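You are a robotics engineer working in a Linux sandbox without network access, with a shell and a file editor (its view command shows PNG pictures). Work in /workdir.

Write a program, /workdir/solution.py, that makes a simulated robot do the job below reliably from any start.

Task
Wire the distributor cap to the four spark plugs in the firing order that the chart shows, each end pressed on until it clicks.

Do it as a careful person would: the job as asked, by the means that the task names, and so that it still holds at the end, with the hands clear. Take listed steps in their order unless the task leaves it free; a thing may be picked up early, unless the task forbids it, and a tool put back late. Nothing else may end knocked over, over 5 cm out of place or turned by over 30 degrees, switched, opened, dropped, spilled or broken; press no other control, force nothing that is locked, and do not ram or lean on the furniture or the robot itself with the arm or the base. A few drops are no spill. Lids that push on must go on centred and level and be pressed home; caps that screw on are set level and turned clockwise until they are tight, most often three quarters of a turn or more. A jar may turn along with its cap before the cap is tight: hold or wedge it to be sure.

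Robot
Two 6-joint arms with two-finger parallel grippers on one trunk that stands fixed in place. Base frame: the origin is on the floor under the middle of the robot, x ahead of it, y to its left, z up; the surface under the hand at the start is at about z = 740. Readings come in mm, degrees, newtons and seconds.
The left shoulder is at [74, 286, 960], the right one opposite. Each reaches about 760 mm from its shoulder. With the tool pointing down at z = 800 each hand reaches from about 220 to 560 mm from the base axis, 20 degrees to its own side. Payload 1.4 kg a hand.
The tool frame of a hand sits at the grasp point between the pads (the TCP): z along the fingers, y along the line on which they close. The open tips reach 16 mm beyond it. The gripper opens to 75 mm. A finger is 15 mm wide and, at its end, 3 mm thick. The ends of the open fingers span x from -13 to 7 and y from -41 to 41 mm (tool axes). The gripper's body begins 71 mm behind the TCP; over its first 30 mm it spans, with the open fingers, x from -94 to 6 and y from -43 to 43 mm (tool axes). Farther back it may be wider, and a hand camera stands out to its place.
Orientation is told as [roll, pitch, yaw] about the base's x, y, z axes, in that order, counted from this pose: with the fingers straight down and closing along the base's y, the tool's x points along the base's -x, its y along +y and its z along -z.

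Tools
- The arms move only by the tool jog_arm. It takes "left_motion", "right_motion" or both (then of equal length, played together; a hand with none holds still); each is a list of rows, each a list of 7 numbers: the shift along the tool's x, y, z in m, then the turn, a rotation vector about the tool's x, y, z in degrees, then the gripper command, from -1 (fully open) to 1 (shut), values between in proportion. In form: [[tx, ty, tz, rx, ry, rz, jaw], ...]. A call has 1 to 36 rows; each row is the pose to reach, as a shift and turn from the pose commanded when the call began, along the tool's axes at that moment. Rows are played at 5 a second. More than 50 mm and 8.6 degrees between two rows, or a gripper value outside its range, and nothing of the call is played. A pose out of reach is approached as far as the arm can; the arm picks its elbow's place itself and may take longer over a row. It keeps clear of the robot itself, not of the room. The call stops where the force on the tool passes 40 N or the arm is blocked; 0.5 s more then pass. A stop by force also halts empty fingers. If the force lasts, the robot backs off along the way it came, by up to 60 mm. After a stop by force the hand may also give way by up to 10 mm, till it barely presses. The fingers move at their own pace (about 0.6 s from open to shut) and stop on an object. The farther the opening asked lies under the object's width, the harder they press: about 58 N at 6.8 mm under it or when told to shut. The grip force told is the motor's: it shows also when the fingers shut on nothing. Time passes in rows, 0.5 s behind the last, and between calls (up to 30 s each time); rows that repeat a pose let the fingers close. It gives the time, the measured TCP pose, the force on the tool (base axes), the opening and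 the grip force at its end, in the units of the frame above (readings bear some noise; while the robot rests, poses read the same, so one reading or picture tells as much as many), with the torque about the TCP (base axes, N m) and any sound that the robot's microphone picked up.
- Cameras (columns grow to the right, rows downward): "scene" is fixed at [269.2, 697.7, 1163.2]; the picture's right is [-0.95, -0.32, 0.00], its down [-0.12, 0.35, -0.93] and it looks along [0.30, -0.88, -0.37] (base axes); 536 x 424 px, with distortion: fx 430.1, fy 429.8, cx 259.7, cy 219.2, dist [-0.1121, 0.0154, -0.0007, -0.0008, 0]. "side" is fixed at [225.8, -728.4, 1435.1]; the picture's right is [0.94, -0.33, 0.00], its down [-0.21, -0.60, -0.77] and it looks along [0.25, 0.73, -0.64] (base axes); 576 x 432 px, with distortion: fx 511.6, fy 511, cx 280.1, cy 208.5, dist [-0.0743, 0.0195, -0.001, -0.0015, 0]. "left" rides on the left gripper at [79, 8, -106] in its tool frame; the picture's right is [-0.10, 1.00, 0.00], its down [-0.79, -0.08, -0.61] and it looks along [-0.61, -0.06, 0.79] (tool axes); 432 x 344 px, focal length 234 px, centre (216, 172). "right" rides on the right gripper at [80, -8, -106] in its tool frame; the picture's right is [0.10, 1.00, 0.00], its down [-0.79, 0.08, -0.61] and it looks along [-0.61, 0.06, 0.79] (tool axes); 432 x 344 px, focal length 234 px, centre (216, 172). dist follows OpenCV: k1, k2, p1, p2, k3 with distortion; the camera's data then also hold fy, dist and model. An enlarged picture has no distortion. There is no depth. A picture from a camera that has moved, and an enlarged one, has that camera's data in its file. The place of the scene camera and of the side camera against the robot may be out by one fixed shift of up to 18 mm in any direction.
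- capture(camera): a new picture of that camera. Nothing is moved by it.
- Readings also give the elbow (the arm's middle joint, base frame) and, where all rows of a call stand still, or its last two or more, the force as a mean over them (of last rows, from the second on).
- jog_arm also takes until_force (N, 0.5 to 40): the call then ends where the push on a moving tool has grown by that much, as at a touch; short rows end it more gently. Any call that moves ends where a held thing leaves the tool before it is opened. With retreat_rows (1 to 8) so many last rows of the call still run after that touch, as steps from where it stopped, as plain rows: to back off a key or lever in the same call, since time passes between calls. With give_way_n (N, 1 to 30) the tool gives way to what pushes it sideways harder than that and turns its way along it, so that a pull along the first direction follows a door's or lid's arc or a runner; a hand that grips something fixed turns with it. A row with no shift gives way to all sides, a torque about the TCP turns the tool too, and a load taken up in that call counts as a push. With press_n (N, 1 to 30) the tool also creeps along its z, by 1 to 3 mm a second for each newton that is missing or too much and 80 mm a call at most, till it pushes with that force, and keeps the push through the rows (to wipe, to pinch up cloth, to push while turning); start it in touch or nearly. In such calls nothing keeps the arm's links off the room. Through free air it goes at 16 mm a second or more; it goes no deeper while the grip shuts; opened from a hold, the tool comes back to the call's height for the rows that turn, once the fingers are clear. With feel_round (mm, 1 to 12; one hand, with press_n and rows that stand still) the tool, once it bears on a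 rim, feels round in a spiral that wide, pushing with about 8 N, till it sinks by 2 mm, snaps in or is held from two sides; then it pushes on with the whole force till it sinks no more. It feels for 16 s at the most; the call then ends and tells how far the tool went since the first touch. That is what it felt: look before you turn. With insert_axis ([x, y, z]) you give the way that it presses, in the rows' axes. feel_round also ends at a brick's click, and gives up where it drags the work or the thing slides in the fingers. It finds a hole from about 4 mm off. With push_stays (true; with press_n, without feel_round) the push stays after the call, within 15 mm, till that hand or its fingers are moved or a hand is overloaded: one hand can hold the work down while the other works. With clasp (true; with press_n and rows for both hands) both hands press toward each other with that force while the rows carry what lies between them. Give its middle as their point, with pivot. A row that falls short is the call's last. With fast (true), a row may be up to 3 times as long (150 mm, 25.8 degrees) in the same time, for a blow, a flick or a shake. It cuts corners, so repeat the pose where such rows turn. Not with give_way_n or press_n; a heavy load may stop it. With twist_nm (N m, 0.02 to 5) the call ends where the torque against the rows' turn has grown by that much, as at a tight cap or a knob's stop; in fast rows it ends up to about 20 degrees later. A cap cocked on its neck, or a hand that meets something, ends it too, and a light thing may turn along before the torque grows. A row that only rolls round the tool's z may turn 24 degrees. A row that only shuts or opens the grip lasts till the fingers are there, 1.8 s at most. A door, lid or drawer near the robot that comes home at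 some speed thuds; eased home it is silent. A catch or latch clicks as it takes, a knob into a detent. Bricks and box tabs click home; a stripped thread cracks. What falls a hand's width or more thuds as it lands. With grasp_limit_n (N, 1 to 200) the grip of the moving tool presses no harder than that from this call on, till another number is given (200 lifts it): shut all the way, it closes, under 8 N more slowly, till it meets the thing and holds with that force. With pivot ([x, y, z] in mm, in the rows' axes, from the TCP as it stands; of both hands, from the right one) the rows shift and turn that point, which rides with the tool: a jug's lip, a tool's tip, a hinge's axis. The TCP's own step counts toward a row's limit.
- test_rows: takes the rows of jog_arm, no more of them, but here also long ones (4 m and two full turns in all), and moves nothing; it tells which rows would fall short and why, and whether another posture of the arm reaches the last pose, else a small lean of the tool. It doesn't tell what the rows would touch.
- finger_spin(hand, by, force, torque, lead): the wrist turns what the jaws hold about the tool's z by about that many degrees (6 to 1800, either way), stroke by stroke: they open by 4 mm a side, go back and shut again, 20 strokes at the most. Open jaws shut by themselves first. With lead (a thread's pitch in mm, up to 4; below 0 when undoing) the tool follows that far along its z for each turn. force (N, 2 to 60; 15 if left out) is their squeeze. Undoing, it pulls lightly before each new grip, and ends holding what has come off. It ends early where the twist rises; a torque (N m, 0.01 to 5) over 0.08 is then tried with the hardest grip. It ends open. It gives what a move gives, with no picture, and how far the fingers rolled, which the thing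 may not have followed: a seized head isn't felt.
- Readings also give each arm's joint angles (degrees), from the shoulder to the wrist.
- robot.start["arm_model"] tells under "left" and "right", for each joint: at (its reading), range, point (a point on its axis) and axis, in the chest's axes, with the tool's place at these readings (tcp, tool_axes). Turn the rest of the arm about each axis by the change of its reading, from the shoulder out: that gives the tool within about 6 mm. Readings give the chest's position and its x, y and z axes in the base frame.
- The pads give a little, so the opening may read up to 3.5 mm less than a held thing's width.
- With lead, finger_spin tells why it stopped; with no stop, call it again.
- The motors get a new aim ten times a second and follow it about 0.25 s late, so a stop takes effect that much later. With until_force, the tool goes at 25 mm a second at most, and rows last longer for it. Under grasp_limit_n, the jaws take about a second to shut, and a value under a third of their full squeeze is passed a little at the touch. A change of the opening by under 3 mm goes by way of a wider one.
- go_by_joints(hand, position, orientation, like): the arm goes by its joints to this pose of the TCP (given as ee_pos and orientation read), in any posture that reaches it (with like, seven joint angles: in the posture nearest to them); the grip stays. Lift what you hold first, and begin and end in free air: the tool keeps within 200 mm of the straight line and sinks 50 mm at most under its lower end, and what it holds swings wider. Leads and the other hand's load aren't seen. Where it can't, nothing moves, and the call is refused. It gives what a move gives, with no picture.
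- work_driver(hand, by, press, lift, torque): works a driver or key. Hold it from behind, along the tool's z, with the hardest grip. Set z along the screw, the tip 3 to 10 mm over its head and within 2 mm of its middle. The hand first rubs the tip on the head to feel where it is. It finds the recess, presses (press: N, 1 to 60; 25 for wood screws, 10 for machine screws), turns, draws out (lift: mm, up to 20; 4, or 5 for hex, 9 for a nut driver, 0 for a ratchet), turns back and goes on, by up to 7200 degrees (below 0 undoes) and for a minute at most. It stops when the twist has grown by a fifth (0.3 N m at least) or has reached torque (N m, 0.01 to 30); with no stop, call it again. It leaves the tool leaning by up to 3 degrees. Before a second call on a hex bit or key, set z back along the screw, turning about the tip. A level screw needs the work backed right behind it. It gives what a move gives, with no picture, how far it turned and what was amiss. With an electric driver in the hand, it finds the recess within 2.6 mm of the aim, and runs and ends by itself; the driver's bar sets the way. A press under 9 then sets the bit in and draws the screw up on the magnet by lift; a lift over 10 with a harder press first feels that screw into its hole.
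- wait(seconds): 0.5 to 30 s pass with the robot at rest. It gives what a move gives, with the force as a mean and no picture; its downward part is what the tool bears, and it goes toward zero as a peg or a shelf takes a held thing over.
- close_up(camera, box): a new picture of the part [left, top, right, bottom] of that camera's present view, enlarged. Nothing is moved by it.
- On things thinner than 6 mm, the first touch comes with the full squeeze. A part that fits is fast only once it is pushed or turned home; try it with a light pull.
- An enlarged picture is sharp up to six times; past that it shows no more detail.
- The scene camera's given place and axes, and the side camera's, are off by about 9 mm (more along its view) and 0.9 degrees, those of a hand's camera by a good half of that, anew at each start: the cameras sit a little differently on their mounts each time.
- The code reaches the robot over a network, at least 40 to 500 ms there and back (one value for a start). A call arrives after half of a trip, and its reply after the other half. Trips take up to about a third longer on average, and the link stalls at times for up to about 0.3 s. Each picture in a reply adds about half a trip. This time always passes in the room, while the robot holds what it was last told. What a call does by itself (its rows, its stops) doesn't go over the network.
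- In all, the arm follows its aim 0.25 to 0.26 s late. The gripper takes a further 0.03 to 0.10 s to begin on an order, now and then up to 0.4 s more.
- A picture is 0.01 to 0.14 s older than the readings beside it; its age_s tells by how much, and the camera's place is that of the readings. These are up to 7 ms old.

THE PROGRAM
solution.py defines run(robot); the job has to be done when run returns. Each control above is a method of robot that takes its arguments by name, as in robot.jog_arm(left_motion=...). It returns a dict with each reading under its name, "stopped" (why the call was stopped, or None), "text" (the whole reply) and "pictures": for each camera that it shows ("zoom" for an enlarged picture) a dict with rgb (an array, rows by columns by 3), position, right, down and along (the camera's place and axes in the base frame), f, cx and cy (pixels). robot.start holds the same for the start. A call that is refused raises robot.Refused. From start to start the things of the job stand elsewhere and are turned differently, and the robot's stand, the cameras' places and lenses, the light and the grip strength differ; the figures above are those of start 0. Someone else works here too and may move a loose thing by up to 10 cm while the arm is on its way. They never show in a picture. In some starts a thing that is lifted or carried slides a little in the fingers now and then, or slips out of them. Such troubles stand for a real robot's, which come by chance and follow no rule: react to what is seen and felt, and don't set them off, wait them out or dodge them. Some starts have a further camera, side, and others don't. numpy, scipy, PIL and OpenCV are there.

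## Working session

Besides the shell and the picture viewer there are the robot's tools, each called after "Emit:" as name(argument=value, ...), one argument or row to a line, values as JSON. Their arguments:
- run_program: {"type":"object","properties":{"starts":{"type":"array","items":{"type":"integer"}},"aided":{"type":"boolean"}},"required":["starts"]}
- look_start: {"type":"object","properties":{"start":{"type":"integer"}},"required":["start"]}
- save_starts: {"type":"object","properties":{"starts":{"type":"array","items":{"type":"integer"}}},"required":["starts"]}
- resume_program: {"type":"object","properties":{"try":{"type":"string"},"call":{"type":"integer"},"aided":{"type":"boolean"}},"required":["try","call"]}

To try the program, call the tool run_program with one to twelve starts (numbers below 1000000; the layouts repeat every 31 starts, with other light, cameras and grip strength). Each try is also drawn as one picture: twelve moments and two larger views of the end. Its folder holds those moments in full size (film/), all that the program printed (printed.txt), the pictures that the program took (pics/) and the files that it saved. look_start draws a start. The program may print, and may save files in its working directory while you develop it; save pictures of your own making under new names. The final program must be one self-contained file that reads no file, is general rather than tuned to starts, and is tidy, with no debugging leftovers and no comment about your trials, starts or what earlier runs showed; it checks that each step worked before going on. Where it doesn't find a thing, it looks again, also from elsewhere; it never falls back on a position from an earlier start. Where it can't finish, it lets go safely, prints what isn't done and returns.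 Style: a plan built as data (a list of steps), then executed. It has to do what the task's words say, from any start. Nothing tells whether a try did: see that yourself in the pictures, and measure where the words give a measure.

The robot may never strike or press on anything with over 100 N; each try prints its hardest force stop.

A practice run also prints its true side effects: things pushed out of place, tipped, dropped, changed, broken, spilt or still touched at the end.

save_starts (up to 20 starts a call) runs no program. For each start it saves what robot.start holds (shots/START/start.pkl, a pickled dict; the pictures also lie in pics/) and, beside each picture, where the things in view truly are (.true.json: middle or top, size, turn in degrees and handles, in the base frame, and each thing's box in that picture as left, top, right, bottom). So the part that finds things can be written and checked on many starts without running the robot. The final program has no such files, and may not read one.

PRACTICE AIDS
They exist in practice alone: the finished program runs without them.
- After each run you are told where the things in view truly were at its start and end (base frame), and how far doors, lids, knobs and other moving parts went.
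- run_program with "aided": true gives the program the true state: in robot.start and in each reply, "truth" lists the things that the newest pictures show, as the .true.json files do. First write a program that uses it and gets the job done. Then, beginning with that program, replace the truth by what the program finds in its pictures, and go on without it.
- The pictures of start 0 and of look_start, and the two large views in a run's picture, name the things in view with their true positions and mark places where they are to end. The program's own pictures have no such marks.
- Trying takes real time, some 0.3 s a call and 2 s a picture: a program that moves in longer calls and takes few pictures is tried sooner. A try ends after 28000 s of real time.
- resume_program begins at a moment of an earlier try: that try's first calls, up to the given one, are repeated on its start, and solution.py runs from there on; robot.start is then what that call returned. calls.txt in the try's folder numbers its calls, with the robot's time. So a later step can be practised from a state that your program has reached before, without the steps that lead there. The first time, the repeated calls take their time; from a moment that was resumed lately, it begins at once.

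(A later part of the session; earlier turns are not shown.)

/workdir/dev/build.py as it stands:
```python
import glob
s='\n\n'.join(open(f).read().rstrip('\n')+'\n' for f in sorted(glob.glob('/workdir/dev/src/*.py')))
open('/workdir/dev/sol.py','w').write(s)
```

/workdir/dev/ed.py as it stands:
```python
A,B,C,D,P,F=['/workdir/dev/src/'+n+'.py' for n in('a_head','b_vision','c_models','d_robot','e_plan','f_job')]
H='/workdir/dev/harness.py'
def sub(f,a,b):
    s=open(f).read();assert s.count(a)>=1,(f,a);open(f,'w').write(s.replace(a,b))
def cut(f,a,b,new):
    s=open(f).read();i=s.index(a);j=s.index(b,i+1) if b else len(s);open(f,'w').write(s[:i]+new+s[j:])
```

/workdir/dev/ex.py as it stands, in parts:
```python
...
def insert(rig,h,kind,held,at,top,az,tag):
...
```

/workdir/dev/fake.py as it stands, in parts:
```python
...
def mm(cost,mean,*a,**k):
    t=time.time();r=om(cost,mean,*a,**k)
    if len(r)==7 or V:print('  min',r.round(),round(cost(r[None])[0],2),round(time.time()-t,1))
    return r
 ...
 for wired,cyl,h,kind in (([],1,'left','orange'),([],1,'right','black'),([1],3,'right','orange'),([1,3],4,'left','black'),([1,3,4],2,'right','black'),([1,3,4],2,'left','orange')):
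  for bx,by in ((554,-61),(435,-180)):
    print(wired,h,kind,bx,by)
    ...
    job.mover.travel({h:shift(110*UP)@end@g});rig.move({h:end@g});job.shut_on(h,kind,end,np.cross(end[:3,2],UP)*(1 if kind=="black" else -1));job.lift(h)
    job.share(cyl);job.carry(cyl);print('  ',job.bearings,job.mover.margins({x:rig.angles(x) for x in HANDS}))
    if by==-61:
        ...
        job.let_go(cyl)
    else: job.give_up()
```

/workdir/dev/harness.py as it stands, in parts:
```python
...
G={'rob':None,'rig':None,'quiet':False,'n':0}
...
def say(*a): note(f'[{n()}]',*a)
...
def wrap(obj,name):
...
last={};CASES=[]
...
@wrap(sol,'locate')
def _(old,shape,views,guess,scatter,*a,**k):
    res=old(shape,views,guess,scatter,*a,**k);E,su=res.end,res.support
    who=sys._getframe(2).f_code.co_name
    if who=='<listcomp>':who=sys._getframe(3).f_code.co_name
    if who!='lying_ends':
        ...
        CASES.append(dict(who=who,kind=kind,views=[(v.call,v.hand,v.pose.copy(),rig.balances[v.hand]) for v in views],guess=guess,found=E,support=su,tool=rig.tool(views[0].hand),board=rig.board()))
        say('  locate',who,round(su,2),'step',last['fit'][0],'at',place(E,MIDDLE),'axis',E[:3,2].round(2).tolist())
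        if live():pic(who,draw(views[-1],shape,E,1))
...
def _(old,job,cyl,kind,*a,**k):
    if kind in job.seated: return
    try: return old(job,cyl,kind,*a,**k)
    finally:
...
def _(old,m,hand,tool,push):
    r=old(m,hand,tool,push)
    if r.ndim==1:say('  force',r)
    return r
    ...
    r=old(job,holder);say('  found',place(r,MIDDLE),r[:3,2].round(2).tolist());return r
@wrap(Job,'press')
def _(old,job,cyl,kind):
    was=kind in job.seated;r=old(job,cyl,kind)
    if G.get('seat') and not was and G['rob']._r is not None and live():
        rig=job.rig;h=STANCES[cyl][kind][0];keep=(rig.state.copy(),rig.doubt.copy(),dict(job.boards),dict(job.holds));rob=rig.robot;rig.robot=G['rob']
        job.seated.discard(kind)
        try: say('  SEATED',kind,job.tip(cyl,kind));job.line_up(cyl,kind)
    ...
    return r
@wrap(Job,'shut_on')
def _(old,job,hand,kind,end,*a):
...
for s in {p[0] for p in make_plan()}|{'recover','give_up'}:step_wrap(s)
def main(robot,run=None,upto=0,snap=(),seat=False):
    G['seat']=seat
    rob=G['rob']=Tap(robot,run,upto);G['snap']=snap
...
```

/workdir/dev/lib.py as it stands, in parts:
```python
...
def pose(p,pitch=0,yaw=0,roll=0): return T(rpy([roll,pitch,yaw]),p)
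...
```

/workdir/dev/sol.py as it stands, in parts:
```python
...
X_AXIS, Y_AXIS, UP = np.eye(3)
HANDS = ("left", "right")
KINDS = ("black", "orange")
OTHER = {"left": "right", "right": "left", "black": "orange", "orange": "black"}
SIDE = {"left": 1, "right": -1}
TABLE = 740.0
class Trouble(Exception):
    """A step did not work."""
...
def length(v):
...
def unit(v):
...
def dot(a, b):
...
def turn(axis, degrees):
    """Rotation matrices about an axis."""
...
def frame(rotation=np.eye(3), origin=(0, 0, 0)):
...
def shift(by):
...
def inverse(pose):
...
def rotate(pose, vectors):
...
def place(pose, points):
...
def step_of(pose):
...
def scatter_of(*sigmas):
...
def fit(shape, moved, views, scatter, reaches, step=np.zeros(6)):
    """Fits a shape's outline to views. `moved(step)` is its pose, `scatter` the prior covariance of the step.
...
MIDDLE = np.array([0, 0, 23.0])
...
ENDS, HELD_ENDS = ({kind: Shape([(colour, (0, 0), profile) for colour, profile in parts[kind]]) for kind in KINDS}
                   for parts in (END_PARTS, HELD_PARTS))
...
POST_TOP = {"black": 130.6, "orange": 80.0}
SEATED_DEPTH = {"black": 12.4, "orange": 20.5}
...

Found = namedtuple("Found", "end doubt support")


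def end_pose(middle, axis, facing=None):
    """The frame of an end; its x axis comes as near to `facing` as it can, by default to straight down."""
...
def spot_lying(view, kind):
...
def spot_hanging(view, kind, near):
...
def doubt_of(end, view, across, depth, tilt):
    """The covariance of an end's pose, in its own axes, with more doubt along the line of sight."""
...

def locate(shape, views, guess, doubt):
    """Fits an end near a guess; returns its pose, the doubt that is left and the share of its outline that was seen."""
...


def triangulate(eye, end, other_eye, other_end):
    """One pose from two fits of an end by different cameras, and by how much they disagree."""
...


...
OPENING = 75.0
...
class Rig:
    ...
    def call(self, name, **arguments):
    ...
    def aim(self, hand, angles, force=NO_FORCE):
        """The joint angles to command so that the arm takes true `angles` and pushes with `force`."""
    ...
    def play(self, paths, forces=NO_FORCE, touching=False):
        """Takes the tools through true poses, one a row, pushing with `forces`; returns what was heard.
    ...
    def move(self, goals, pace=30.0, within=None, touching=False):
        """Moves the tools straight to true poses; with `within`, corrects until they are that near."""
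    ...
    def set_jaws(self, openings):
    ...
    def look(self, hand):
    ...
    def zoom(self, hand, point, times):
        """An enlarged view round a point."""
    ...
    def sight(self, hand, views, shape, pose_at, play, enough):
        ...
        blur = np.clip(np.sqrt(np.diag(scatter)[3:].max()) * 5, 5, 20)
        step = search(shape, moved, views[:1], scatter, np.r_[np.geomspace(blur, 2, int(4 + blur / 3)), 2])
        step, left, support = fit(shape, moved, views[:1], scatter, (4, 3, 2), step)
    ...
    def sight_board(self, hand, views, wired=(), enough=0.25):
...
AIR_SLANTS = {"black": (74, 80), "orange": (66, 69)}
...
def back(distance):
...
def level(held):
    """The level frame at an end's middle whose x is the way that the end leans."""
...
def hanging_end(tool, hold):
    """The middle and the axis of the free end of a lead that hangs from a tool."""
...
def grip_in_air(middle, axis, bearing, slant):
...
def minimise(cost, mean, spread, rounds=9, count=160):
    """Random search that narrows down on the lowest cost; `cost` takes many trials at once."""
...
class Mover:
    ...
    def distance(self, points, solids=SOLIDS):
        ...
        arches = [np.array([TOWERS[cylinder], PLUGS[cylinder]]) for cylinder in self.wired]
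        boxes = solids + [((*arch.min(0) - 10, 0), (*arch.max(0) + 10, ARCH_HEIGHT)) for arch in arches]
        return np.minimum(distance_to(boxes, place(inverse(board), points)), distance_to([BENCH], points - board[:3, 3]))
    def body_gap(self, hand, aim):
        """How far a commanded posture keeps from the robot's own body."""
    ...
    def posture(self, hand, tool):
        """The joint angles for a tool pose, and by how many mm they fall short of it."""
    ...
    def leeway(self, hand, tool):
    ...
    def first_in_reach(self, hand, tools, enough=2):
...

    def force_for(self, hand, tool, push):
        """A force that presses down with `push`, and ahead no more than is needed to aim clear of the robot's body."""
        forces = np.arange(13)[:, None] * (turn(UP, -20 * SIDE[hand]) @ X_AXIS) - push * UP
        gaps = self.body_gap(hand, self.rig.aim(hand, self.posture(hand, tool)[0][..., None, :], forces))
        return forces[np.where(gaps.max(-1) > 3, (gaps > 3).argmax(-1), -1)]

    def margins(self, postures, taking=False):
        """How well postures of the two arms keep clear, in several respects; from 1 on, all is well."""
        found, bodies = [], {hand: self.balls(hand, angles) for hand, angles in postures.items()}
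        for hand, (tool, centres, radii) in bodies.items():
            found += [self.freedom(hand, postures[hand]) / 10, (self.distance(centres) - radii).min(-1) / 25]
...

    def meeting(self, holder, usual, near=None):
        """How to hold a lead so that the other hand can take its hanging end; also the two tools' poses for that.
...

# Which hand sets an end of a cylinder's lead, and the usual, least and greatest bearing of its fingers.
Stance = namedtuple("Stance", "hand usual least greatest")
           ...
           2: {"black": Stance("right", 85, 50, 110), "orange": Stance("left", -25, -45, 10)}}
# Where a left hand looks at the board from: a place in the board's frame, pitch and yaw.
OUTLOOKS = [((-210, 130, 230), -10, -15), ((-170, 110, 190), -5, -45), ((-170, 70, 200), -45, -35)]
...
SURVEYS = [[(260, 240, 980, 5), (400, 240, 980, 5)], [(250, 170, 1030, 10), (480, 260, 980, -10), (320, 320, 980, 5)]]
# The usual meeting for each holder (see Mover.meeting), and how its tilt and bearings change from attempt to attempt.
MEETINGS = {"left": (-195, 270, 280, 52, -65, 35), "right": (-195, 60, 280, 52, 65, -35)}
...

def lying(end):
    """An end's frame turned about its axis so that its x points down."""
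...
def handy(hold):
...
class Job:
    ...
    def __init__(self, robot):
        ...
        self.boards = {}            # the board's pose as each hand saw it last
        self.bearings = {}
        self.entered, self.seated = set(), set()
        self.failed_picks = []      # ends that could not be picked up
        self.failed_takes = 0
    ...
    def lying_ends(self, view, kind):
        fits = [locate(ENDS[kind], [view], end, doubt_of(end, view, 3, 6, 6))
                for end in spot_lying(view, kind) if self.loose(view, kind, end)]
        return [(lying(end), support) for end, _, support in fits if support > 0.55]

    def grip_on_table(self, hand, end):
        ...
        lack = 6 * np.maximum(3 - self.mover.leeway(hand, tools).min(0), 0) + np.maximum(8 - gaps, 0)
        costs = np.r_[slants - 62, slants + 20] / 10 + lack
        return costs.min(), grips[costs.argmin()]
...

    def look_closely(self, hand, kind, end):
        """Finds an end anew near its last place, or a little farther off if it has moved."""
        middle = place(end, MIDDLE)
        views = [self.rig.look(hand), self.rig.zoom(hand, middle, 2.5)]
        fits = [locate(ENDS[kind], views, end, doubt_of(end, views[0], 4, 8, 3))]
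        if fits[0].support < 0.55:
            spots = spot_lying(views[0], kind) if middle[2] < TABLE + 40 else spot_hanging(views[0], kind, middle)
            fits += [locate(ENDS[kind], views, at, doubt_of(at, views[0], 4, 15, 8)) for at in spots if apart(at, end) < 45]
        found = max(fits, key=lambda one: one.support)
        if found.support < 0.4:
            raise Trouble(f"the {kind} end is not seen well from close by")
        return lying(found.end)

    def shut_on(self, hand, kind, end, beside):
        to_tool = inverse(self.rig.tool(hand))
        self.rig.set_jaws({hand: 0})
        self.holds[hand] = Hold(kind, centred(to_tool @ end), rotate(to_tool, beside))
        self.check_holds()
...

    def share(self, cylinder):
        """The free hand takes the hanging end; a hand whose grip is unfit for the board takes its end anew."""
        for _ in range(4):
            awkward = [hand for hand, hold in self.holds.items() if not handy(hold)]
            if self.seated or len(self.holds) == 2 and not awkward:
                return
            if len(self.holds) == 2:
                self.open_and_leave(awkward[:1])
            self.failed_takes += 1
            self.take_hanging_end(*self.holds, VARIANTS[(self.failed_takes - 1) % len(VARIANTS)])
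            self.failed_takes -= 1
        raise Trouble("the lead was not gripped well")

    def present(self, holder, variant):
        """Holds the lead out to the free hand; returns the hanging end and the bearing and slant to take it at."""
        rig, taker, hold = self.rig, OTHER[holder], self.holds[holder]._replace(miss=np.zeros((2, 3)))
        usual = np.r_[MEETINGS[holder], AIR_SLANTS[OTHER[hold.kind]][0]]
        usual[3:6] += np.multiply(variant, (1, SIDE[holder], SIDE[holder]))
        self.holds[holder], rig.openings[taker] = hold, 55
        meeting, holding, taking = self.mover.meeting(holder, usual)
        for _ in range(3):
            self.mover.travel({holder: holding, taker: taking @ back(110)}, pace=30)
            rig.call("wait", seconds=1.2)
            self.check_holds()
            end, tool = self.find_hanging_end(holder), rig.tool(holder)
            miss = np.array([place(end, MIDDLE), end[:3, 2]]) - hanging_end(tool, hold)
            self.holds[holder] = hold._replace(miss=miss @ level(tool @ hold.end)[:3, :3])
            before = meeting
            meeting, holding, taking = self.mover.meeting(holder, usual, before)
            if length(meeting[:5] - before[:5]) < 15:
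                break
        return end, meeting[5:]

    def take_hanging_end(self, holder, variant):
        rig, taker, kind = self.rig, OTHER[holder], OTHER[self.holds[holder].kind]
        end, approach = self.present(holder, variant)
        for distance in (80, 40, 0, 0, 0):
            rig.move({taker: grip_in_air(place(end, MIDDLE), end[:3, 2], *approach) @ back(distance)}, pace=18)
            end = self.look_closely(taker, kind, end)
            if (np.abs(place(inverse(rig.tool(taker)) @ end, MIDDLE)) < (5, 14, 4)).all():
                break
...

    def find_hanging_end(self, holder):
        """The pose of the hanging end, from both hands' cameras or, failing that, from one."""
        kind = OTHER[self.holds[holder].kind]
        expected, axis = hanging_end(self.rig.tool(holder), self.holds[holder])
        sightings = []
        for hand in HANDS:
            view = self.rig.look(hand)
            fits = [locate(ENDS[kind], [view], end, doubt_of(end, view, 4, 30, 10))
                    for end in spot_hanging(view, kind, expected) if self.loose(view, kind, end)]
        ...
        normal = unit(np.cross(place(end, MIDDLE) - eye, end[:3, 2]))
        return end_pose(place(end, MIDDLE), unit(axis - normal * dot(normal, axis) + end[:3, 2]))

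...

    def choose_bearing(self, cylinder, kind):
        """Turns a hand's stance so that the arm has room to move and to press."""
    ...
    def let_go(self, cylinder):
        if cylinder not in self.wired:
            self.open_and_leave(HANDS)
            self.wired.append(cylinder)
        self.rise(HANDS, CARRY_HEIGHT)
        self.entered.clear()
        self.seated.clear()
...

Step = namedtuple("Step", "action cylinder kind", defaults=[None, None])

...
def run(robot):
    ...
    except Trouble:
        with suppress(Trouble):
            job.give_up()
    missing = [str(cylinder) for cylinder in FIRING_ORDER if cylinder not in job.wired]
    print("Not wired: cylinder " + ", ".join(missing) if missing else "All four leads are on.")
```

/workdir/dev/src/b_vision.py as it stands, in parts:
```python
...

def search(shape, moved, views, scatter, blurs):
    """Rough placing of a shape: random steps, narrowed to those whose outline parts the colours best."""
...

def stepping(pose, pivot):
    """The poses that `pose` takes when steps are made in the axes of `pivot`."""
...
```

```bash
cd /workdir && export OMP_NUM_THREADS=1; cp -r dev/src dev/src_020; python3 - <<'E'
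import sys;sys.path.insert(0,'dev')
from ed import *
# ---- models
sub(C,'''Found = namedtuple("Found", "end doubt support")


''','')
cut(C,'def locate(','def triangulate','''def locate(shape, view, guess, doubt):
    """Fits an end near a guess; returns its pose and the share of its outline that was seen."""
    size = view.focal[0] / length(place(guess, MIDDLE) - view.pose[:3, 3])
    for scatter in (doubt, doubt / 4):
        moved = stepping(guess, guess @ shift(MIDDLE))
        blur = np.clip(size * np.sqrt(np.linalg.eigvalsh(scatter[:3, :3])[1]), 4, 16)
        step = search(shape, moved, view, scatter, np.r_[np.geomspace(blur, 2, 7), 2])
        step, _, support = fit(shape, moved, [view], scatter, (4, 3, 2), step)
        guess = moved(step)
    return guess, support


''')
cut(B,'def search(','def stepping','''def search(shape, moved, view, scatter, blurs):
    """Rough placing of a shape: random steps, narrowed to those whose outline parts the colours best."""
    chance = np.random.default_rng(0)
    mean, spread, prior = np.zeros(6), 1.7 * scatter, np.linalg.inv(scatter)
    likes = {colour: likeness(view.rgb, colour) for colour in set(shape.colours) - {"other", "metal", "none"}}
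    for blur in blurs:
        trials = chance.multivariate_normal(mean, spread, 800)
        points, normals, colours = shape.outline(view, moved(mean), 7)
        pixels = view.project(place(moved(mean), points))
        slopes = np.array([view.project(place(moved(mean + 0.1 * e), points)) - pixels for e in np.eye(6)]) / 0.1
        at = pixels + np.tensordot(trials - mean, slopes, 1)
        score, count = np.zeros(len(trials)), 1
        for colour in likes.keys() & set(colours):
            own, soft = colours == colour, cv2.GaussianBlur(likes[colour], (0, 0), 0.6 * blur)
            inner, outer = (cv2.remap(soft, (at[:, own] + s * normals[own]).astype(np.float32), None,
                                      cv2.INTER_LINEAR, borderMode=cv2.BORDER_REPLICATE) for s in (-blur, blur))
            score, count = score + (inner - outer).sum(1), count + own.sum()
        best = trials[np.argsort(0.002 * (trials @ prior * trials).sum(1) - score / count)[:40]]
        mean, spread = best.mean(0), 1.5 * np.cov(best.T) + 0.0004 * scatter
    return mean


''')
sub(D,'search(shape, moved, views[:1], scatter','search(shape, moved, views[0], scatter')
# ---- plan
sub(P,'arch.min(0) - 10, 0), (*arch.max(0) + 10','arch.min(0) - 15, 0), (*arch.max(0) + 15')
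cut(P,'    def force_for','    def margins','''    def force_for(self, hand, tool, push):
        """A force that presses down with `push`, and ahead no more than is needed to aim clear of the robot's body.

        Also tells how far the aim then keeps from that body.
        """
        forces = np.arange(13)[:, None] * (turn(UP, -20 * SIDE[hand]) @ X_AXIS) - push * UP
        gaps = self.body_gap(hand, self.rig.aim(hand, self.posture(hand, tool)[0][..., None, :], forces))
        return forces[np.minimum(gaps, 5).argmax(-1)], gaps.max(-1)

''')
cut(P,'    def meeting',None,'''    def meeting(self, holder, usual, leniency, near=None):
        """How to hold a lead so that the other hand can take its hanging end; also the two tools' poses for that.

        A meeting is the held end's x, y and z over the board, its tilt, the holder's bearing, the angle from that
        to the taker's bearing, and the taker's slant. It keeps as close as it can to `usual`, in that angle with
        the given `leniency`, and closer still to `near`.
        """
        taker, hold = OTHER[holder], self.holds[holder]
        steepest = AIR_SLANTS[OTHER[hold.kind]][1]

        def poses(meetings):
            axes = turn(UP, meetings[..., 4]) @ turn(Y_AXIS, meetings[..., 3])
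            tool = frame(axes, place(self.rig.board(), meetings[..., :3])) @ shift(-MIDDLE) @ inverse(hold.end)
            return tool, grip_in_air(*hanging_end(tool, hold), meetings[..., 4] + meetings[..., 5], meetings[..., 6])

        def cost(meetings):
            tool, taking = poses(meetings)
            held, held_short = self.posture(holder, tool)
            taken, taken_short = self.posture(taker, np.array([taking, taking @ back(50), taking @ back(110)]))
            lack = np.maximum(1.1 - self.margins({holder: held, taker: taken}, taking=True), 0)
            habit = (((meetings - usual) / (150, 600, 250, 30, 250, leniency, 15)) ** 2).sum(-1)
            stay = 0 if near is None else (((meetings - near) / (60, 60, 60, 12, 40, 100, 50)) ** 2).sum(-1)
            return (lack ** 2).sum((0, -1)) + held_short + taken_short.sum(0) + habit + stay + np.maximum(meetings[..., 6] - steepest, 0)

        spread = np.array([40, 70, 35, 10, 25, 25, 3.0])
        best = minimise(cost, usual, spread, 12) if near is None else minimise(cost, near, spread / 3)
        return (best, *poses(best))
''')
# ---- job
cut(F,'# Which hand sets','# Where a left hand looks at','''# Which hand sets an end of a cylinder's lead; the usual, least and greatest bearing of its fingers;
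# and how far from the post it comes down, so as to miss the leads that are set.
Stance = namedtuple("Stance", "hand usual least greatest away")
STANCES = {1: {"black": Stance("right", 68, 40, 100, (0, 0)), "orange": Stance("left", -26, -76, 10, (0, 0))},
           3: {"black": Stance("left", -72, -100, -50, (10, 40)), "orange": Stance("right", 20, -10, 76, (-35, -10))},
           4: {"black": Stance("left", -86, -110, -50, (0, 0)), "orange": Stance("right", 20, -10, 80, (-35, -10))},
           2: {"black": Stance("right", 86, 50, 110, (0, -20)), "orange": Stance("left", -22, -48, 10, (-50, -5))}}
''')
cut(F,'# The usual meeting','def lying(','''# Where each hand usually holds a lead out to the other, in the board's frame.
MEETINGS = {"left": (-195, 270, 280), "right": (-195, 60, 280)}
# Attempt by attempt: the held end's tilt, the angle between the hands' bearings, and the leniency in that angle.
VARIANTS = [(52, 100, 170), (72, 45, 20), (52, 160, 20), (36, 100, 50), (88, 20, 20), (65, 185, 20)]
CARRY_HEIGHT = 280
PASSING_GAP = {"black": 35, "orange": 70}
HELD_WIDTHS = (12, 19.5)
HANDY_SLANTS = {"black": (50, 86), "orange": (50, 74)}
ENTERED_DEPTH = {"black": 2.8, "orange": 4}
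TILT_DOUBT = {"black": 8, "orange": 4}
MOST_TROUBLES = 15


''')
sub(F,'''        self.bearings = {}
        self.entered, self.seated = set(), set()
''','''        self.bearings = {}
        self.ways = {}              # the way by which each hand has gone down to the board
''')
sub(F,'''        fits = [locate(ENDS[kind], [view], end, doubt_of(end, view, 3, 6, 6))
                for end in spot_lying(view, kind) if self.loose(view, kind, end)]
        return [(lying(end), support) for end, _, support in fits if support > 0.55]''','''        fits = [locate(ENDS[kind], view, end, doubt_of(end, view, 3, 6, 6))
                for end in spot_lying(view, kind) if self.loose(view, kind, end)]
        return [(lying(end), support) for end, support in fits if support > 0.55]''')
sub(F,"costs = np.r_[slants - 62, slants + 20] / 10 + lack","costs = np.r_[0, 0.8, 2.5, 5, 6.5, 8, slants / 10 + 4] + lack")
cut(F,'    def look_closely','    def shut_on','''    def look_closely(self, hand, kind, end):
        """Finds an end anew near its last place, or a little farther off if it has moved."""
        def near(guess):
            view = self.rig.zoom(hand, place(guess, MIDDLE), 2.3)
            return locate(ENDS[kind], view, guess, doubt_of(guess, view, 6, 10, TILT_DOUBT[kind]))

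        fits, middle = [near(end)], place(end, MIDDLE)
        if fits[0][1] < 0.65:
            view = self.rig.look(hand)
            spots = spot_lying(view, kind) if middle[2] < TABLE + 40 else spot_hanging(view, kind, middle)
            fits += [near(spotted) for spotted in spots if apart(spotted, end) < 45]
        end, support = max(fits, key=lambda found: found[1])
        if support < 0.5:
            raise Trouble(f"the {kind} end is not seen well from close by")
        return lying(end)

''')
cut(F,'    def share(','    def find_hanging_end','''    def share(self, cylinder):
        """The free hand takes the hanging end; a hand whose grip is unfit for the board takes its end anew."""
        for _ in range(4):
            awkward = [hand for hand, hold in self.holds.items() if not handy(hold)]
            if len(self.holds) == 2 and not awkward:
                return
            if len(self.holds) == 2:
                self.open_and_leave(awkward[:1])
            self.failed_takes += 1
            self.take_hanging_end(*self.holds, VARIANTS[(self.failed_takes - 1) % len(VARIANTS)])
            self.failed_takes = 0
        raise Trouble("the lead was not gripped well")

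    def present(self, holder, variant):
        """Holds the lead out to the free hand; returns the hanging end and the bearing and slant to take it at."""
        rig, taker, hold = self.rig, OTHER[holder], self.holds[holder]._replace(miss=np.zeros((2, 3)))
        tilt, angle, leniency = variant
        usual = np.r_[MEETINGS[holder], tilt, np.array([-0.65, 1]) * SIDE[holder] * angle, AIR_SLANTS[OTHER[hold.kind]][0]]
        self.holds[holder], rig.openings[taker] = hold, 55
        meeting, holding, taking = self.mover.meeting(holder, usual, leniency)
        for _ in range(3):
            self.mover.travel({holder: holding, taker: taking @ back(110)}, pace=30)
            rig.call("wait", seconds=1.2)
            self.check_holds()
            end, tool = self.find_hanging_end(holder), rig.tool(holder)
            miss = np.array([place(end, MIDDLE), end[:3, 2]]) - hanging_end(tool, hold)
            self.holds[holder] = hold._replace(miss=miss @ level(tool @ hold.end)[:3, :3])
            before = meeting
            meeting, holding, taking = self.mover.meeting(holder, usual, leniency, before)
            if length(meeting[:5] - before[:5]) < 15:
                break
        return end, (meeting[4] + meeting[5], meeting[6])

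    def take_hanging_end(self, holder, variant):
        rig, taker, kind = self.rig, OTHER[holder], OTHER[self.holds[holder].kind]
        end, approach = self.present(holder, variant)
        rig.openings[taker] = 44
        for distance in (80, 40, 0, 0, 0):
            rig.move({taker: grip_in_air(place(end, MIDDLE), end[:3, 2], *approach) @ back(distance)}, pace=18)
            end = self.look_closely(taker, kind, end)
            if (np.abs(place(inverse(rig.tool(taker)) @ end, MIDDLE)) < (5, 11, 4)).all():
                break
        else:
            raise Trouble(f"the hanging {kind} end did not come between the fingers")
        across = np.cross(end[:3, 2], (rig.tool(holder) - end)[:3, 3])
        self.shut_on(taker, kind, end, unit(np.cross(across, end[:3, 2])))

''')
sub(F,'''        expected, axis = hanging_end(self.rig.tool(holder), self.holds[holder])
        sightings = []''','''        tool, hold = self.rig.tool(holder), self.holds[holder]
        expected, sightings = hanging_end(tool, hold)[0], []''')
sub(F,'''        kind = OTHER[self.holds[holder].kind]
        tool, hold = self.rig.tool(holder), self.holds[holder]
        expected, sightings = hanging_end(tool, hold)[0], []''','''        tool, hold = self.rig.tool(holder), self.holds[holder]
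        kind, expected, sightings = OTHER[hold.kind], hanging_end(tool, hold)[0], []''')
sub(F,"locate(ENDS[kind], [view], end, doubt_of(end, view, 4, 30, 10))","locate(ENDS[kind], view, end, doubt_of(end, view, 4, 30, 10))")
sub(F,"for end, _, support in fits","for end, support in fits")
sub(F,'''        return end_pose(place(end, MIDDLE), unit(axis - normal * dot(normal, axis) + end[:3, 2]))''','''        axis = hanging_end(tool, hold._replace(miss=np.zeros((2, 3))))[1]
        return end_pose(place(end, MIDDLE), unit(axis - normal * dot(normal, axis)))''')
cut(F,'    def choose_bearing','Step = namedtuple','''    def way_down(self, cylinder, kind):
        """Tool poses that lead down beside the leads that are set, and then in over the post."""
        away = shift(rotate(self.rig.board(), (*STANCES[cylinder][kind].away, 0)))
        high, low = (self.over_post(cylinder, kind, gap) for gap in (CARRY_HEIGHT - POST_TOP[kind], PASSING_GAP[kind]))
        return [away @ high, away @ low, low]

    def choose_bearing(self, cylinder, kind):
        """Turns a hand's stance so that the arm has room to move and to press."""
        hand, usual, least, greatest, _ = STANCES[cylinder][kind]
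        self.bearings[kind] = bearings = np.arange(least, greatest + 1, 2)
        tools = np.array([*self.way_down(cylinder, kind), self.over_post(cylinder, kind, -SEATED_DEPTH[kind])])
        forces, gaps = self.mover.force_for(hand, tools[-1], 22)
        room = np.minimum(self.mover.leeway(hand, tools).min(0), 10) + np.minimum(gaps, 5)
        self.bearings[kind] = bearings[np.argmax(room - 1.5 * length(forces[:, :2]) - np.abs(bearings - usual) / 8)]

    def carry(self, cylinder):
        self.boards.clear()
        for kind in KINDS:
            self.choose_bearing(cylinder, kind)
        ways = {stance.hand: self.way_down(cylinder, kind) for kind, stance in STANCES[cylinder].items()}
        self.mover.travel({hand: way[0] for hand, way in ways.items()}, pace=28)
        self.check_holds()
        self.ways = ways
        for stage in (1, 2):
            self.rig.move({hand: way[stage] for hand, way in ways.items()}, pace=22)
        self.rig.move({stance.hand: self.over_post(cylinder, kind, 25) for kind, stance in STANCES[cylinder].items()}, pace=18)
        self.check_holds()

    def line_up(self, cylinder, kind):
        """Measures the board and the held end in the same pictures."""
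        rig, hand = self.rig, STANCES[cylinder][kind].hand
        hold = self.holds[hand]
        views = [rig.look(hand), rig.zoom(hand, place(rig.tool(hand) @ hold.end, (0, 0, 12)), 2.2)]
        board = rig.sight_board(hand, views, self.wired)
        if board is not None:
            self.boards[hand] = board
        if hand not in self.boards:
            raise Trouble("the board was not recognised from close by")
        end, support = locate(HELD_ENDS[kind], views[1], rig.tool(hand) @ hold.end, scatter_of(4, 0.8, 3, 2.5, 7, 0.01))
        if support < 0.3:
            raise Trouble(f"the {kind} end is not seen in the {hand} hand")
        self.holds[hand] = hold._replace(end=inverse(rig.tool(hand)) @ end)
        if not handy(self.holds[hand]):
            raise Trouble(f"the {kind} end sits badly in the {hand} hand")

    def on_post(self, cylinder, kind, least, most):
        """Whether a held end is in line with its post and has gone onto it by between `least` and `most`."""
        tip = self.tip(cylinder, kind)
        return length(tip[:2]) < 5.5 and least < -tip[2] < most

    def enter(self, cylinder, kind):
        """Lowers an end until it has sunk onto its post; where it rests on the rim, tries a little aside."""
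        rig, hand = self.rig, STANCES[cylinder][kind].hand
        gaps, pushes = np.array([(3, 0), (2, 0), (1, 0), (0, 0.5), (-2, 1), (-4, 2), (-5, 3), (-6, 4), (-6, 4), (-6, 4)]).T
        for aside in ((0, 0), (0, 0), (2.5, 0), (-2.5, 0), (5, 0), (-5, 0)):
            rig.move({hand: self.over_post(cylinder, kind, 6, aside)}, pace=8, within=3)
            self.line_up(cylinder, kind)
            if length(self.tip(cylinder, kind)[:2] - aside) > 4:
                continue
            path = np.array([self.over_post(cylinder, kind, gap, aside) for gap in gaps])
            rig.play({hand: path}, -pushes[:, None] * UP, touching=True)
            self.check_holds()
            if self.on_post(cylinder, kind, ENTERED_DEPTH[kind], SEATED_DEPTH[kind] + 2):
                return
        raise Trouble(f"the {kind} end did not find its post")

    def press(self, cylinder, kind):
        """Presses an end until it clicks; one that was not heard must be home and hold against a light pull."""
        rig, hand, depth = self.rig, STANCES[cylinder][kind].hand, SEATED_DEPTH[kind]
        if not self.on_post(cylinder, kind, 1, depth + 2):
            self.enter(cylinder, kind)
        home = self.over_post(cylinder, kind, -depth, self.tip(cylinder, kind)[:2])
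        for push in (19, 24, 29):
            forces = np.array([0.5, 1, 1, 1])[:, None] * self.mover.force_for(hand, home, push)[0]
            heard = rig.play({hand: np.array([home] * 4)}, forces, touching=True)
            heard += rig.play({hand: np.array([home] * 2)}, touching=True)
            if "snap" in heard:
                return
        rig.play({hand: np.array([home] * 4)}, 4 * UP, touching=True)
        if not self.on_post(cylinder, kind, depth - 2.5, depth + 2.5):
            raise Trouble(f"the {kind} end did not click")
        rig.play({hand: np.array([home] * 2)}, touching=True)

    def let_go(self, cylinder):
        if cylinder not in self.wired:
            self.wired.append(cylinder)
            self.open_and_leave(HANDS)
        self.withdraw()

    def withdraw(self):
        """Takes the hands up from the board the way they came; empty ones keep back from the posts."""
        ways, self.ways = self.ways, {}
        for stage in (2, 1, 0) if ways else ():
            goals = {hand: way[stage] if hand in self.holds else self.mover.first_in_reach(hand, [way[stage] @ back(far) for far in (40, 20, 0)])
                     for hand, way in ways.items()}
            self.rig.move(goals, pace=25, touching=True)

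    def rise(self, hands, height):
        """Takes hands straight up to a height over the table, or as far as they reach."""
        rig, shares = self.rig, np.array([1, 0.8, 0.6, 0.4, 0.2])[:, None]
        rig.move({hand: self.mover.first_in_reach(hand, shift(shares * max(TABLE + height - rig.tool(hand)[2, 3], 0) * UP) @ rig.tool(hand), 0)
                  for hand in hands}, pace=25, touching=True)

    # ---- when something goes wrong

    def pull_off(self, hand):
        """Draws a held end up off its post, no harder than is needed."""
        rig, hold = self.rig, self.holds[hand]
        tool = rig.tool(hand)
        for pull in (5, 10, 15, 20, 25):
            if (rig.tool(hand) @ hold.end)[2, 3] > rig.board()[2, 3] + POST_TOP[hold.kind] + 2:
                return
            rig.play({hand: np.array([tool] * 4)}, pull * UP, touching=True)

    def recover(self):
        """Opens hands that have lost their end, and brings the lead and the hands back into free air."""
        rig, lost = self.rig, self.lost()
        for hand in lost:
            del self.holds[hand]
        if lost:
            rig.set_jaws(dict.fromkeys(lost, 45))
        if self.ways:
            for hand in self.holds:
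                self.pull_off(hand)
            self.withdraw()
        if len(self.holds) == 1:
            free = OTHER[next(iter(self.holds))]
            rig.move({free: self.mover.first_in_reach(free, [rig.tool(free) @ back(far) for far in (70, 50, 30, 0)])}, pace=20, touching=True)
        self.rise(HANDS, 360 if len(self.holds) == 1 else 230)
        if self.holds and self.failed_takes >= len(VARIANTS):
            self.lay_down()

    def lay_down(self):
        """Puts a held lead back on the table beside the board."""
        rig, hand = self.rig, next(iter(self.holds))
        if OTHER[hand] in self.holds:
            self.open_and_leave([OTHER[hand]])
        held, self.failed_takes = self.holds[hand].end, 0
        ends = end_pose(place(rig.board(), (-130, 230 * SIDE[hand], 15)), turn(UP, [0, 30, -30, 60, -60]) @ X_AXIS)
        down = self.mover.first_in_reach(hand, ends @ inverse(held))
        self.mover.travel({hand: shift(200 * UP) @ down, OTHER[hand]: self.resting(OTHER[hand])})
        rig.move({hand: down}, pace=20, touching=True)
        self.failed_picks.append(down @ held)
        self.open_and_leave([hand])
        self.rise([hand], 230)

    def give_up(self):
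        """Lays a held lead down, lets go and takes the hands away, as far as each of these can be done."""
        with suppress(Trouble):
            self.recover()
        with suppress(Trouble):
            if self.holds:
                self.lay_down()
        with suppress(Trouble):
            self.holds.clear()
            self.rig.set_jaws(dict.fromkeys(HANDS, OPENING))
            self.rest()


''')
sub(F,'''        with suppress(Trouble):
            job.give_up()
''','''        job.give_up()
''')
sub(F,'''        if cylinder not in self.wired:
            self.wired.append(cylinder)
            self.open_and_leave(HANDS)
        self.withdraw()
''','''        if cylinder not in self.wired:
            self.wired.append(cylinder)
            self.open_and_leave(HANDS)
        self.withdraw()
''')
# ---- harness
sub(H,'''def _(old,shape,views,guess,scatter,*a,**k):
    res=old(shape,views,guess,scatter,*a,**k);E,su=res.end,res.support
    who=sys._getframe(2).f_code.co_name
    if who=='<listcomp>':who=sys._getframe(3).f_code.co_name''','''def _(old,shape,view,guess,scatter,*a,**k):
    res=E,su=old(shape,view,guess,scatter,*a,**k);views=[view]
    who=sys._getframe(2).f_code.co_name
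    if who=='<listcomp>':who=sys._getframe(3).f_code.co_name
    if who=='near':who='look_closely\'''')
sub(H,"'step',last['fit'][0],'at'","'step',step_of(inverse(guess@shift(MIDDLE))@E@shift(MIDDLE)),'at'")
sub(H,"    if kind in job.seated: return\n","")
sub(H,"if r.ndim==1:say('  force',r)","if r[0].ndim==1:say('  force',r[0],round(float(r[1])))")
cut(H,"@wrap(Job,'press')","@wrap(Job,'shut_on')",'''@wrap(Job,'press')
def _(old,job,cyl,kind):
    r=old(job,cyl,kind);say('  SEATED',kind,job.tip(cyl,kind))
    if (cyl,kind) in G.get('fail',[]):G['fail'].remove((cyl,kind));raise Trouble('forced')
    return r
''')
sub(H,"def main(robot,run=None,upto=0,snap=(),seat=False):\n    G['seat']=seat","def main(robot,run=None,upto=0,snap=(),fail=()):\n    G['fail']=list(fail)")
sub('dev/fake.py',"if len(r)==7 or V:print('  min',r.round(),round(cost(r[None])[0],2),round(time.time()-t,1))","if len(r)==7 or V:print('  min',r.round(),round(cost(r[None])[0],2),round(time.time()-t,1))")
E
python3 dev/build.py && python3 dev/fake.py 2>&1 | tail -70
```

```text
[] left orange 554 -61
  grip 0.0
  min [-196.  254.  268.   52.  -69.  127.   75.] 0.06 0.6
  min [-196.  254.  268.   52.  -69.  127.   75.] 0.06 0.5
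   {'black': np.int64(68), 'orange': np.int64(-26)} [4.1 0.8 3.4 1.1 4.8 4.1]
Traceback (most recent call last):
  File "/workdir/dev/fake.py", line 39, in <module>
    for k in KINDS:job.press(cyl,k)
                   ~~~~~~~~~^^^^^^^
  File "/workdir/dev/sol.py", line 1397, in press
    self.enter(cylinder, kind)
    ~~~~~~~~~~^^^^^^^^^^^^^^^^
  File "/workdir/dev/sol.py", line 1383, in enter
    self.line_up(cylinder, kind)
    ~~~~~~~~~~~~^^^^^^^^^^^^^^^^
  File "/workdir/dev/sol.py", line 1359, in line_up
    views = [rig.look(hand), rig.zoom(hand, place(rig.tool(hand) @ hold.end, (0, 0, 12)), 2.2)]
             ~~~~~~~~^^^^^^
  File "/workdir/dev/sol.py", line 767, in look
    return self.view(hand, self.call("capture", camera=hand)["pictures"][hand])
                           ~~~~~~~~~^^^^^^^^^^^^^^^^^^^^^^^^
  File "/workdir/dev/sol.py", line 669, in call
    reply = getattr(self.robot, name)(**arguments)
            ~~~~~~~^^^^^^^^^^^^^^^^^^
AttributeError: 'R' object has no attribute 'capture'
```

```bash
cd /workdir && export OMP_NUM_THREADS=1; python3 - <<'E'
import sys;sys.path.insert(0,'dev')
from ed import *
cut('dev/fake.py',"    job.share(cyl);",None,'''    if '-v' in sys.argv:
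        for v in VARIANTS[1:]:job.present(h,v)
    job.share(cyl);job.carry(cyl);print('  ',job.bearings,{x:job.mover.leeway(x,np.array(w)) for x,w in job.ways.items()},[job.mover.force_for(STANCES[cyl][k].hand,job.over_post(cyl,k,-SEATED_DEPTH[k]),19) for k in KINDS])
    if by!=-180:
        for k in KINDS:rig.move({STANCES[cyl][k].hand:job.over_post(cyl,k,-6)});job.press(cyl,k)
        job.let_go(cyl)
    else: job.give_up()
''')
sub('dev/fake.py',"((554,-61),(435,-180))","((554,-61),(440,-60),(495,-180))")
E
python3 dev/fake.py 2>&1 | grep -v "min\|grip" | sed 's/np.int64//g;s/array//g;s/np.float64//g' | cut -c1-260
```

```text
[] left orange 554 -61
   {'black': (68), 'orange': (-26)} {'right': ([33.7, 33.7, 33.7]), 'left': ([64.7, 44.6, 44.6])} [(([  0.,   0., -19.]), (251.33224601670116)), (([  0.,  -0., -19.]), (81.33034037441892))]
[] left orange 440 -60
   {'black': (68), 'orange': (-70)} {'right': ([37.3, 36.5, 36.5]), 'left': ([51.5, 28.6, 28.6])} [(([  0.,   0., -19.]), (153.39247148920467)), (([  0.,  -0., -19.]), (61.09326360996239))]
[] left orange 495 -180
   {'black': (68), 'orange': (-26)} {'right': ([19.6, 19.6, 19.6]), 'left': ([56.9, 56.9, 56.9])} [(([  0.,   0., -19.]), (208.813836459418)), (([  0.,  -0., -19.]), (42.97773204213756))]
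[] right black 554 -61
   {'black': (68), 'orange': (-26)} {'right': ([41.7, 41.7, 41.7]), 'left': ([56.2, 38.3, 38.3])} [(([  0.,   0., -19.]), (272.7360935705043)), (([  0.,  -0., -19.]), (72.53009524565869))]
[] right black 440 -60
   {'black': (68), 'orange': (-70)} {'right': ([45.3, 45.3, 45.3]), 'left': ([43.5, 22.2, 22.2])} [(([  0.,   0., -19.]), (163.40976055936136)), (([  0.,  -0., -19.]), (50.01203226193154))]
[] right black 495 -180
   {'black': (68), 'orange': (-38)} {'right': ([31.2, 31.2, 31.2]), 'left': ([66.8, 50. , 50. ])} [(([  0.,   0., -19.]), (231.32858826414696)), (([  0.,  -0., -19.]), (35.351495546094526))]
[1] right orange 554 -61
   {'black': (-72), 'orange': (20)} {'left': ([39.1, 39.1, 43.6]), 'right': ([50.7, 28. , 35.2])} [(([  0.,  -0., -19.]), (260.294195538284)), (([  0.,   0., -19.]), (71.39309560432162))]
[1] right orange 440 -60
   {'black': (-72), 'orange': (74)} {'left': ([44.8, 44.8, 50.5]), 'right': ([44.8, 18.2, 24.9])} [(([  0.,  -0., -19.]), (159.72265975541688)), (([  0.,   0., -19.]), (73.87800425560634))]
[1] right orange 495 -180
   {'black': (-72), 'orange': (52)} {'left': ([53.9, 53.9, 58.2]), 'right': ([40.3, 18.8, 24.1])} [(([  0.,  -0., -19.]), (206.16667806532772)), (([  0.,   0., -19.]), (76.6893951261428))]
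[1, 3] left black 554 -61
   {'black': (-68), 'orange': (20)} {'left': ([11.9, 40.1, 40.1]), 'right': ([39.1, 16.1, 23.5])} [(([  0.,  -0., -19.]), (310.662771194246)), (([  0.,   0., -19.]), (70.47649268021425))]
[1, 3] left black 440 -60
   {'black': (-86), 'orange': (72)} {'left': ([39.5, 39.5, 39.5]), 'right': ([30.9, 13.1, 18.7])} [(([  0.,  -0., -19.]), (245.53691309298063)), (([  0.,   0., -19.]), (70.59457341372642))]
[1, 3] left black 495 -180
   {'black': (-62), 'orange': (44)} {'left': ([11.5, 39.1, 39.1]), 'right': ([30.5, 14.4, 18. ])} [(([  0.,  -0., -19.]), (242.20773079189064)), (([  0.,   0., -19.]), (60.264730061899854))]
[1, 3, 4] right black 554 -61
   {'black': (76), 'orange': (-22)} {'right': ([12.8, 33.3, 34.7]), 'left': ([54.7, 43.2, 49.1])} [(([  0.,   0., -19.]), (335.1840247989843)), (([  0.,  -0., -19.]), (70.05185202012902))]
[1, 3, 4] right black 440 -60
   {'black': (86), 'orange': (-48)} {'right': ([29. , 29. , 30.3]), 'left': ([38.7,  2. , 27.5])} [(([  0.,   0., -19.]), (252.46311303811387)), (([  9.4,  -3.4, -19. ]), (9.023613485228942))]
[1, 3, 4] right black 495 -180
   {'black': (76), 'orange': (-36)} {'right': ([15. , 26.9, 27.6]), 'left': ([56.5, 29. , 60.6])} [(([  0.,   0., -19.]), (291.2669049287013)), (([  0.,  -0., -19.]), (34.91030433604955))]
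[1, 3, 4] left orange 554 -61
   {'black': (84), 'orange': (-22)} {'right': ([16.8, 16.8, 18.2]), 'left': ([57.7, 49.4, 55.5])} [(([  0.,   0., -19.]), (339.508834002042)), (([  0.,  -0., -19.]), (83.54008049013278))]
[1, 3, 4] left orange 440 -60
   {'black': (86), 'orange': (-48)} {'right': ([14.9, 14.9, 16.8]), 'left': ([40.9, 17.1, 33.8])} [(([  0.,   0., -19.]), (240.45839992638798)), (([  5.6,  -2.1, -19. ]), (17.00524945441044))]
[1, 3, 4] left orange 495 -180
   {'black': (78), 'orange': (-22)} {'right': ([13.2, 13.2, 13.9]), 'left': ([45.3, 30.5, 50.3])} [(([  0.,   0., -19.]), (280.2535853015009)), (([  0.,  -0., -19.]), (40.43178328539854))]
```

```bash
cd /workdir && export OMP_NUM_THREADS=1; python3 dev/fake.py -v 2>&1 | awk '/min/{n++; if(n%2==1)print; next} /^\[/{print; n=0}' | cut -c1-100 | head -130
```

```text
[] left orange 554 -61
  min [-222.  318.  195.   74.  -37.   66.   80.] 2.24 0.7
  min [-208.  361.  253.   49.  -74.  158.   74.] 0.14 0.7
  min [-196.  249.  280.   39.  -66.  120.   77.] 0.32 0.7
  min [-247.  185.  198.   82.   33.   54.   80.] 5.32 0.7
  min [-215.  399.  248.   52.  -83.  183.   72.] 0.49 0.7
  min [-196.  254.  268.   52.  -69.  127.   75.] 0.06 0.6
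[] left orange 440 -60
  min [-204.  258.  201.   77.   -2.   65.   80.] 2.04 0.6
  min [-188.  303.  281.   48.  -55.  160.   74.] 0.13 0.7
  min [-195.  258.  280.   39.  -58.  121.   77.] 0.32 0.7
  min [-231.  207.  207.   88.   26.   55.   80.] 4.76 0.7
  min [-170.  464.  238.   56.  -76.  184.   71.] 0.55 0.6
  min [-194.  252.  275.   52.  -61.  127.   75.] 0.06 0.6
[] left orange 495 -180
  min [-214.  309.  202.   78.   18.   65.   80.] 2.07 0.7
  min [-190.  348.  297.   47.  -63.  159.   73.] 0.14 0.7
  min [-195.  268.  280.   38.  -56.  121.   77.] 0.31 0.6
  min [-194.  283.  230.   86.   42.   -5.   75.] 3.64 0.6
  min [-175.  525.  251.   56.  -71.  183.   72.] 0.52 0.6
  min [-195.  280.  278.   52.  -60.  127.   75.] 0.06 0.6
[] right black 554 -61
  min [-280. -123.  205.   73.   32.  -76.   69.] 4.99 0.7
  min [-201.  -40.  271.   45.   93. -158.   69.] 0.38 0.7
  min [-195.   11.  277.   42.   91. -127.   69.] 0.64 0.7
  min [-202.    1.  258.   82.  -54.    9.   68.] 4.91 0.7
  min [-202.  -42.  260.   49.   95. -183.   65.] 0.95 0.6
  min [-197.  -47.  258.   51.   89. -131.   69.] 0.25 0.6
[] right black 440 -60
  min [-201. -111.  244.   64.   33.  -75.   69.] 5.27 0.7
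  min [-191.  -38.  291.   48.   79. -160.   69.] 0.37 0.7
  min [-191.  -29.  292.   41.   75. -126.   69.] 0.66 0.6
  min [-259.  -17.  233.   80.  -21.  -56.   69.] 9.02 0.6
  min [-190.  -36.  288.   47.   96. -183.   66.] 0.95 0.7
  min [-194.  -61.  283.   52.   66. -129.   69.] 0.28 0.7
[] right black 495 -180
  min [-207.  -15.  248.   63.   37.  -76.   69.] 5.3 0.7
  min [-199.   23.  276.   46.   93. -158.   68.] 0.31 0.7
  min [-194.   32.  281.   42.   79. -127.   69.] 0.62 0.6
  min [-282.   42.  214.   86.  -21.  -64.   69.] 8.84 0.6
  min [-184.  -24.  263.   53.   83. -184.   66.] 0.81 0.7
  min [-194.   23.  271.   53.   81. -131.   69.] 0.2 0.6
[1] right orange 554 -61
  min [-255.  -33.  231.   63.   17.  -45.   74.] 0.36 0.6
  min [-202.  -70.  307.   37.   83. -159.   72.] 0.52 0.6
  min [-197.   29.  317.   34.   58.  -97.   73.] 0.08 0.7
  min [-296.  -11.  210.   76.  -14.  -19.   76.] 0.77 0.6
  min [-202.  -73.  276.   43.   91. -189.   69.] 1.08 0.6
  min [-219.    0.  293.   47.   46.  -78.   73.] 0.14 0.7
[1] right orange 440 -60
  min [-222.  111.  231.   55.   -5.  -48.   72.] 0.59 0.6
  min [-192.  -77.  347.   34.   71. -161.   73.] 0.67 0.6
  min [-199.  -54.  363.   32.   37. -101.   74.] 0.24 0.6
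  min [-238.  163.  249.   82.  -39.  -21.   73.] 0.34 0.6
  min [-195.  -90.  278.   42.  102. -202.   71.] 1.68 0.5
  min [-196.   90.  291.   44.   22.  -84.   73.] 0.27 0.6
[1] right orange 495 -180
  min [-222.  125.  234.   62.   10.  -45.   74.] 0.24 0.6
  min [-201.    8.  315.   37.   76. -158.   72.] 0.45 0.6
  min [-194.   68.  309.   35.   46.  -98.   73.] 0.06 0.7
  min [-246.  175.  242.   81.  -39.  -18.   74.] 0.35 0.7
  min [-196.    4.  285.   45.   85. -189.   69.] 1.0 0.6
  min [-194.   78.  292.   50.   34.  -78.   73.] 0.08 0.7
[1, 3] left black 554 -61
  min [-205.  293.  216.   67.  -40.   45.   67.] 0.14 0.7
  min [-200.  303.  281.   43.  -72.  160.   68.] 0.39 0.6
  min [-195.  259.  281.   36.  -49.   98.   69.] 0.13 0.7
  min [-220.  292.  185.   76.   13.   21.   67.] 0.41 0.7
  min [-197.  448.  242.   60.  -92.  187.   68.] 0.52 0.7
  min [-195.  267.  276.   52.  -51.   79.   68.] 0.1 0.6
[1, 3] left black 440 -60
  min [-193.  347.  228.   67.   -8.   44.   67.] 0.16 0.6
  min [-199.  263.  291.   42.  -72.  159.   68.] 0.44 0.6
  min [-195.  298.  275.   36.  -36.   98.   69.] 0.15 0.7
  min [-204.  312.  203.   78.   15.   20.   66.] 0.29 0.6
  min [-168.  383.  234.   55.  -98.  190.   62.] 1.1 0.7
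  min [-189.  344.  276.   51.  -25.   77.   68.] 0.15 0.7
[1, 3] left black 495 -180
  min [-201.  331.  217.   68.  -14.   45.   67.] 0.13 0.7
  min [-196.  334.  301.   44.  -73.  160.   68.] 0.42 0.6
  min [-192.  287.  282.   36.  -44.   98.   69.] 0.14 0.7
  min [-204.  311.  217.   86.   43.   20.   66.] 0.2 0.6
  min [-189.  521.  245.   57.  -84.  189.   67.] 0.72 0.6
  min [-191.  294.  280.   52.  -39.   80.   68.] 0.12 0.7
[1, 3, 4] right black 554 -61
  min [-290.  -67.  218.   68.   44.  -77.   69.] 5.35 0.7
  min [-252.  -73.  281.   45.   92. -159.   69.] 0.52 0.6
  min [-203.  101.  274.   41.   84. -127.   69.] 0.71 0.6
  min [-222.   23.  273.   91.  -67.   10.   69.] 2.77 0.6
  min [-248.  -39.  271.   47.  101. -183.   65.] 1.15 0.6
  min [-225.  101.  252.   47.   77. -134.   69.] 0.41 0.6
[1, 3, 4] right black 440 -60
  min [-275.  141.  200.   68.    4.  -79.   69.] 5.63 0.7
  min [-258.   15.  341.   38.   87. -159.   68.] 0.76 0.6
  min [-197.  114.  295.   41.   70. -127.   69.] 0.74 0.6
  min [-305.   60.  301.   80.  -35.  -55.   69.] 11.93 0.7
  min [-249.    3.  322.   40.  100. -186.   65.] 1.56 0.7
  min [-203.  133.  255.   50.   51. -129.   69.] 0.42 0.6
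[1, 3, 4] right black 495 -180
  min [-276.  163.  194.   75.   10.  -76.   69.] 4.95 0.7
  min [-195.   96.  284.   48.   87. -159.   69.] 0.34 0.6
  min [-193.  104.  286.   41.   82. -126.   69.] 0.64 0.6
  min [-307.  170.  215.   90.  -18.  -61.   69.] 8.37 0.7
  min [-205.   85.  277.   49.   95. -184.   65.] 0.95 0.7
  min [-197.  107.  275.   52.   71. -130.   69.] 0.27 0.6
[1, 3, 4] left orange 554 -61
  min [-221.  369.  196.   76.  -38.   66.   80.] 2.2 0.6
  min [-203.  412.  239.   49.  -84.  159.   74.] 0.18 0.6
  min [-198.  277.  281.   39.  -75.  120.   77.] 0.32 0.6
  min [-274.  261.  193.   81.   15.   55.   80.] 5.58 0.6
  min [-217.  456.  239.   57.  -94.  177.   70.] 0.74 0.7
  min [-196.  286.  258.   53.  -83.  125.   75.] 0.08 0.6
[1, 3, 4] left orange 440 -60
  min [-185.  400.  214.   72.  -15.   69.   79.] 2.47 0.6
  min [-191.  382.  228.   40.  -77.  146.   75.] 0.94 0.6
  min [-200.  317.  273.   38.  -63.  119.   78.] 0.34 0.6
  min [-220.  360.  194.   81.   14.   53.   80.] 5.34 0.6
  min [-194.  485.  246.   65.  -87.  169.   67.] 1.53 0.6
  min [-183.  402.  253.   51.  -55.  117.   77.] 0.21 0.6
[1, 3, 4] left orange 495 -180
  min [-225.  361.  195.   77.   -5.   64.   80.] 2.13 0.6
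  min [-212.  343.  290.   41.  -88.  157.   73.] 0.25 0.6
  min [-199.  298.  282.   39.  -66.  120.   77.] 0.32 0.6
  min [-197.  293.  232.   86.   44.   -6.   75.] 3.38 0.6
  min [-191.  578.  247.   58.  -82.  182.   72.] 0.61 0.5
  min [-199.  319.  274.   52.  -72.  126.   75.] 0.07 0.5
```

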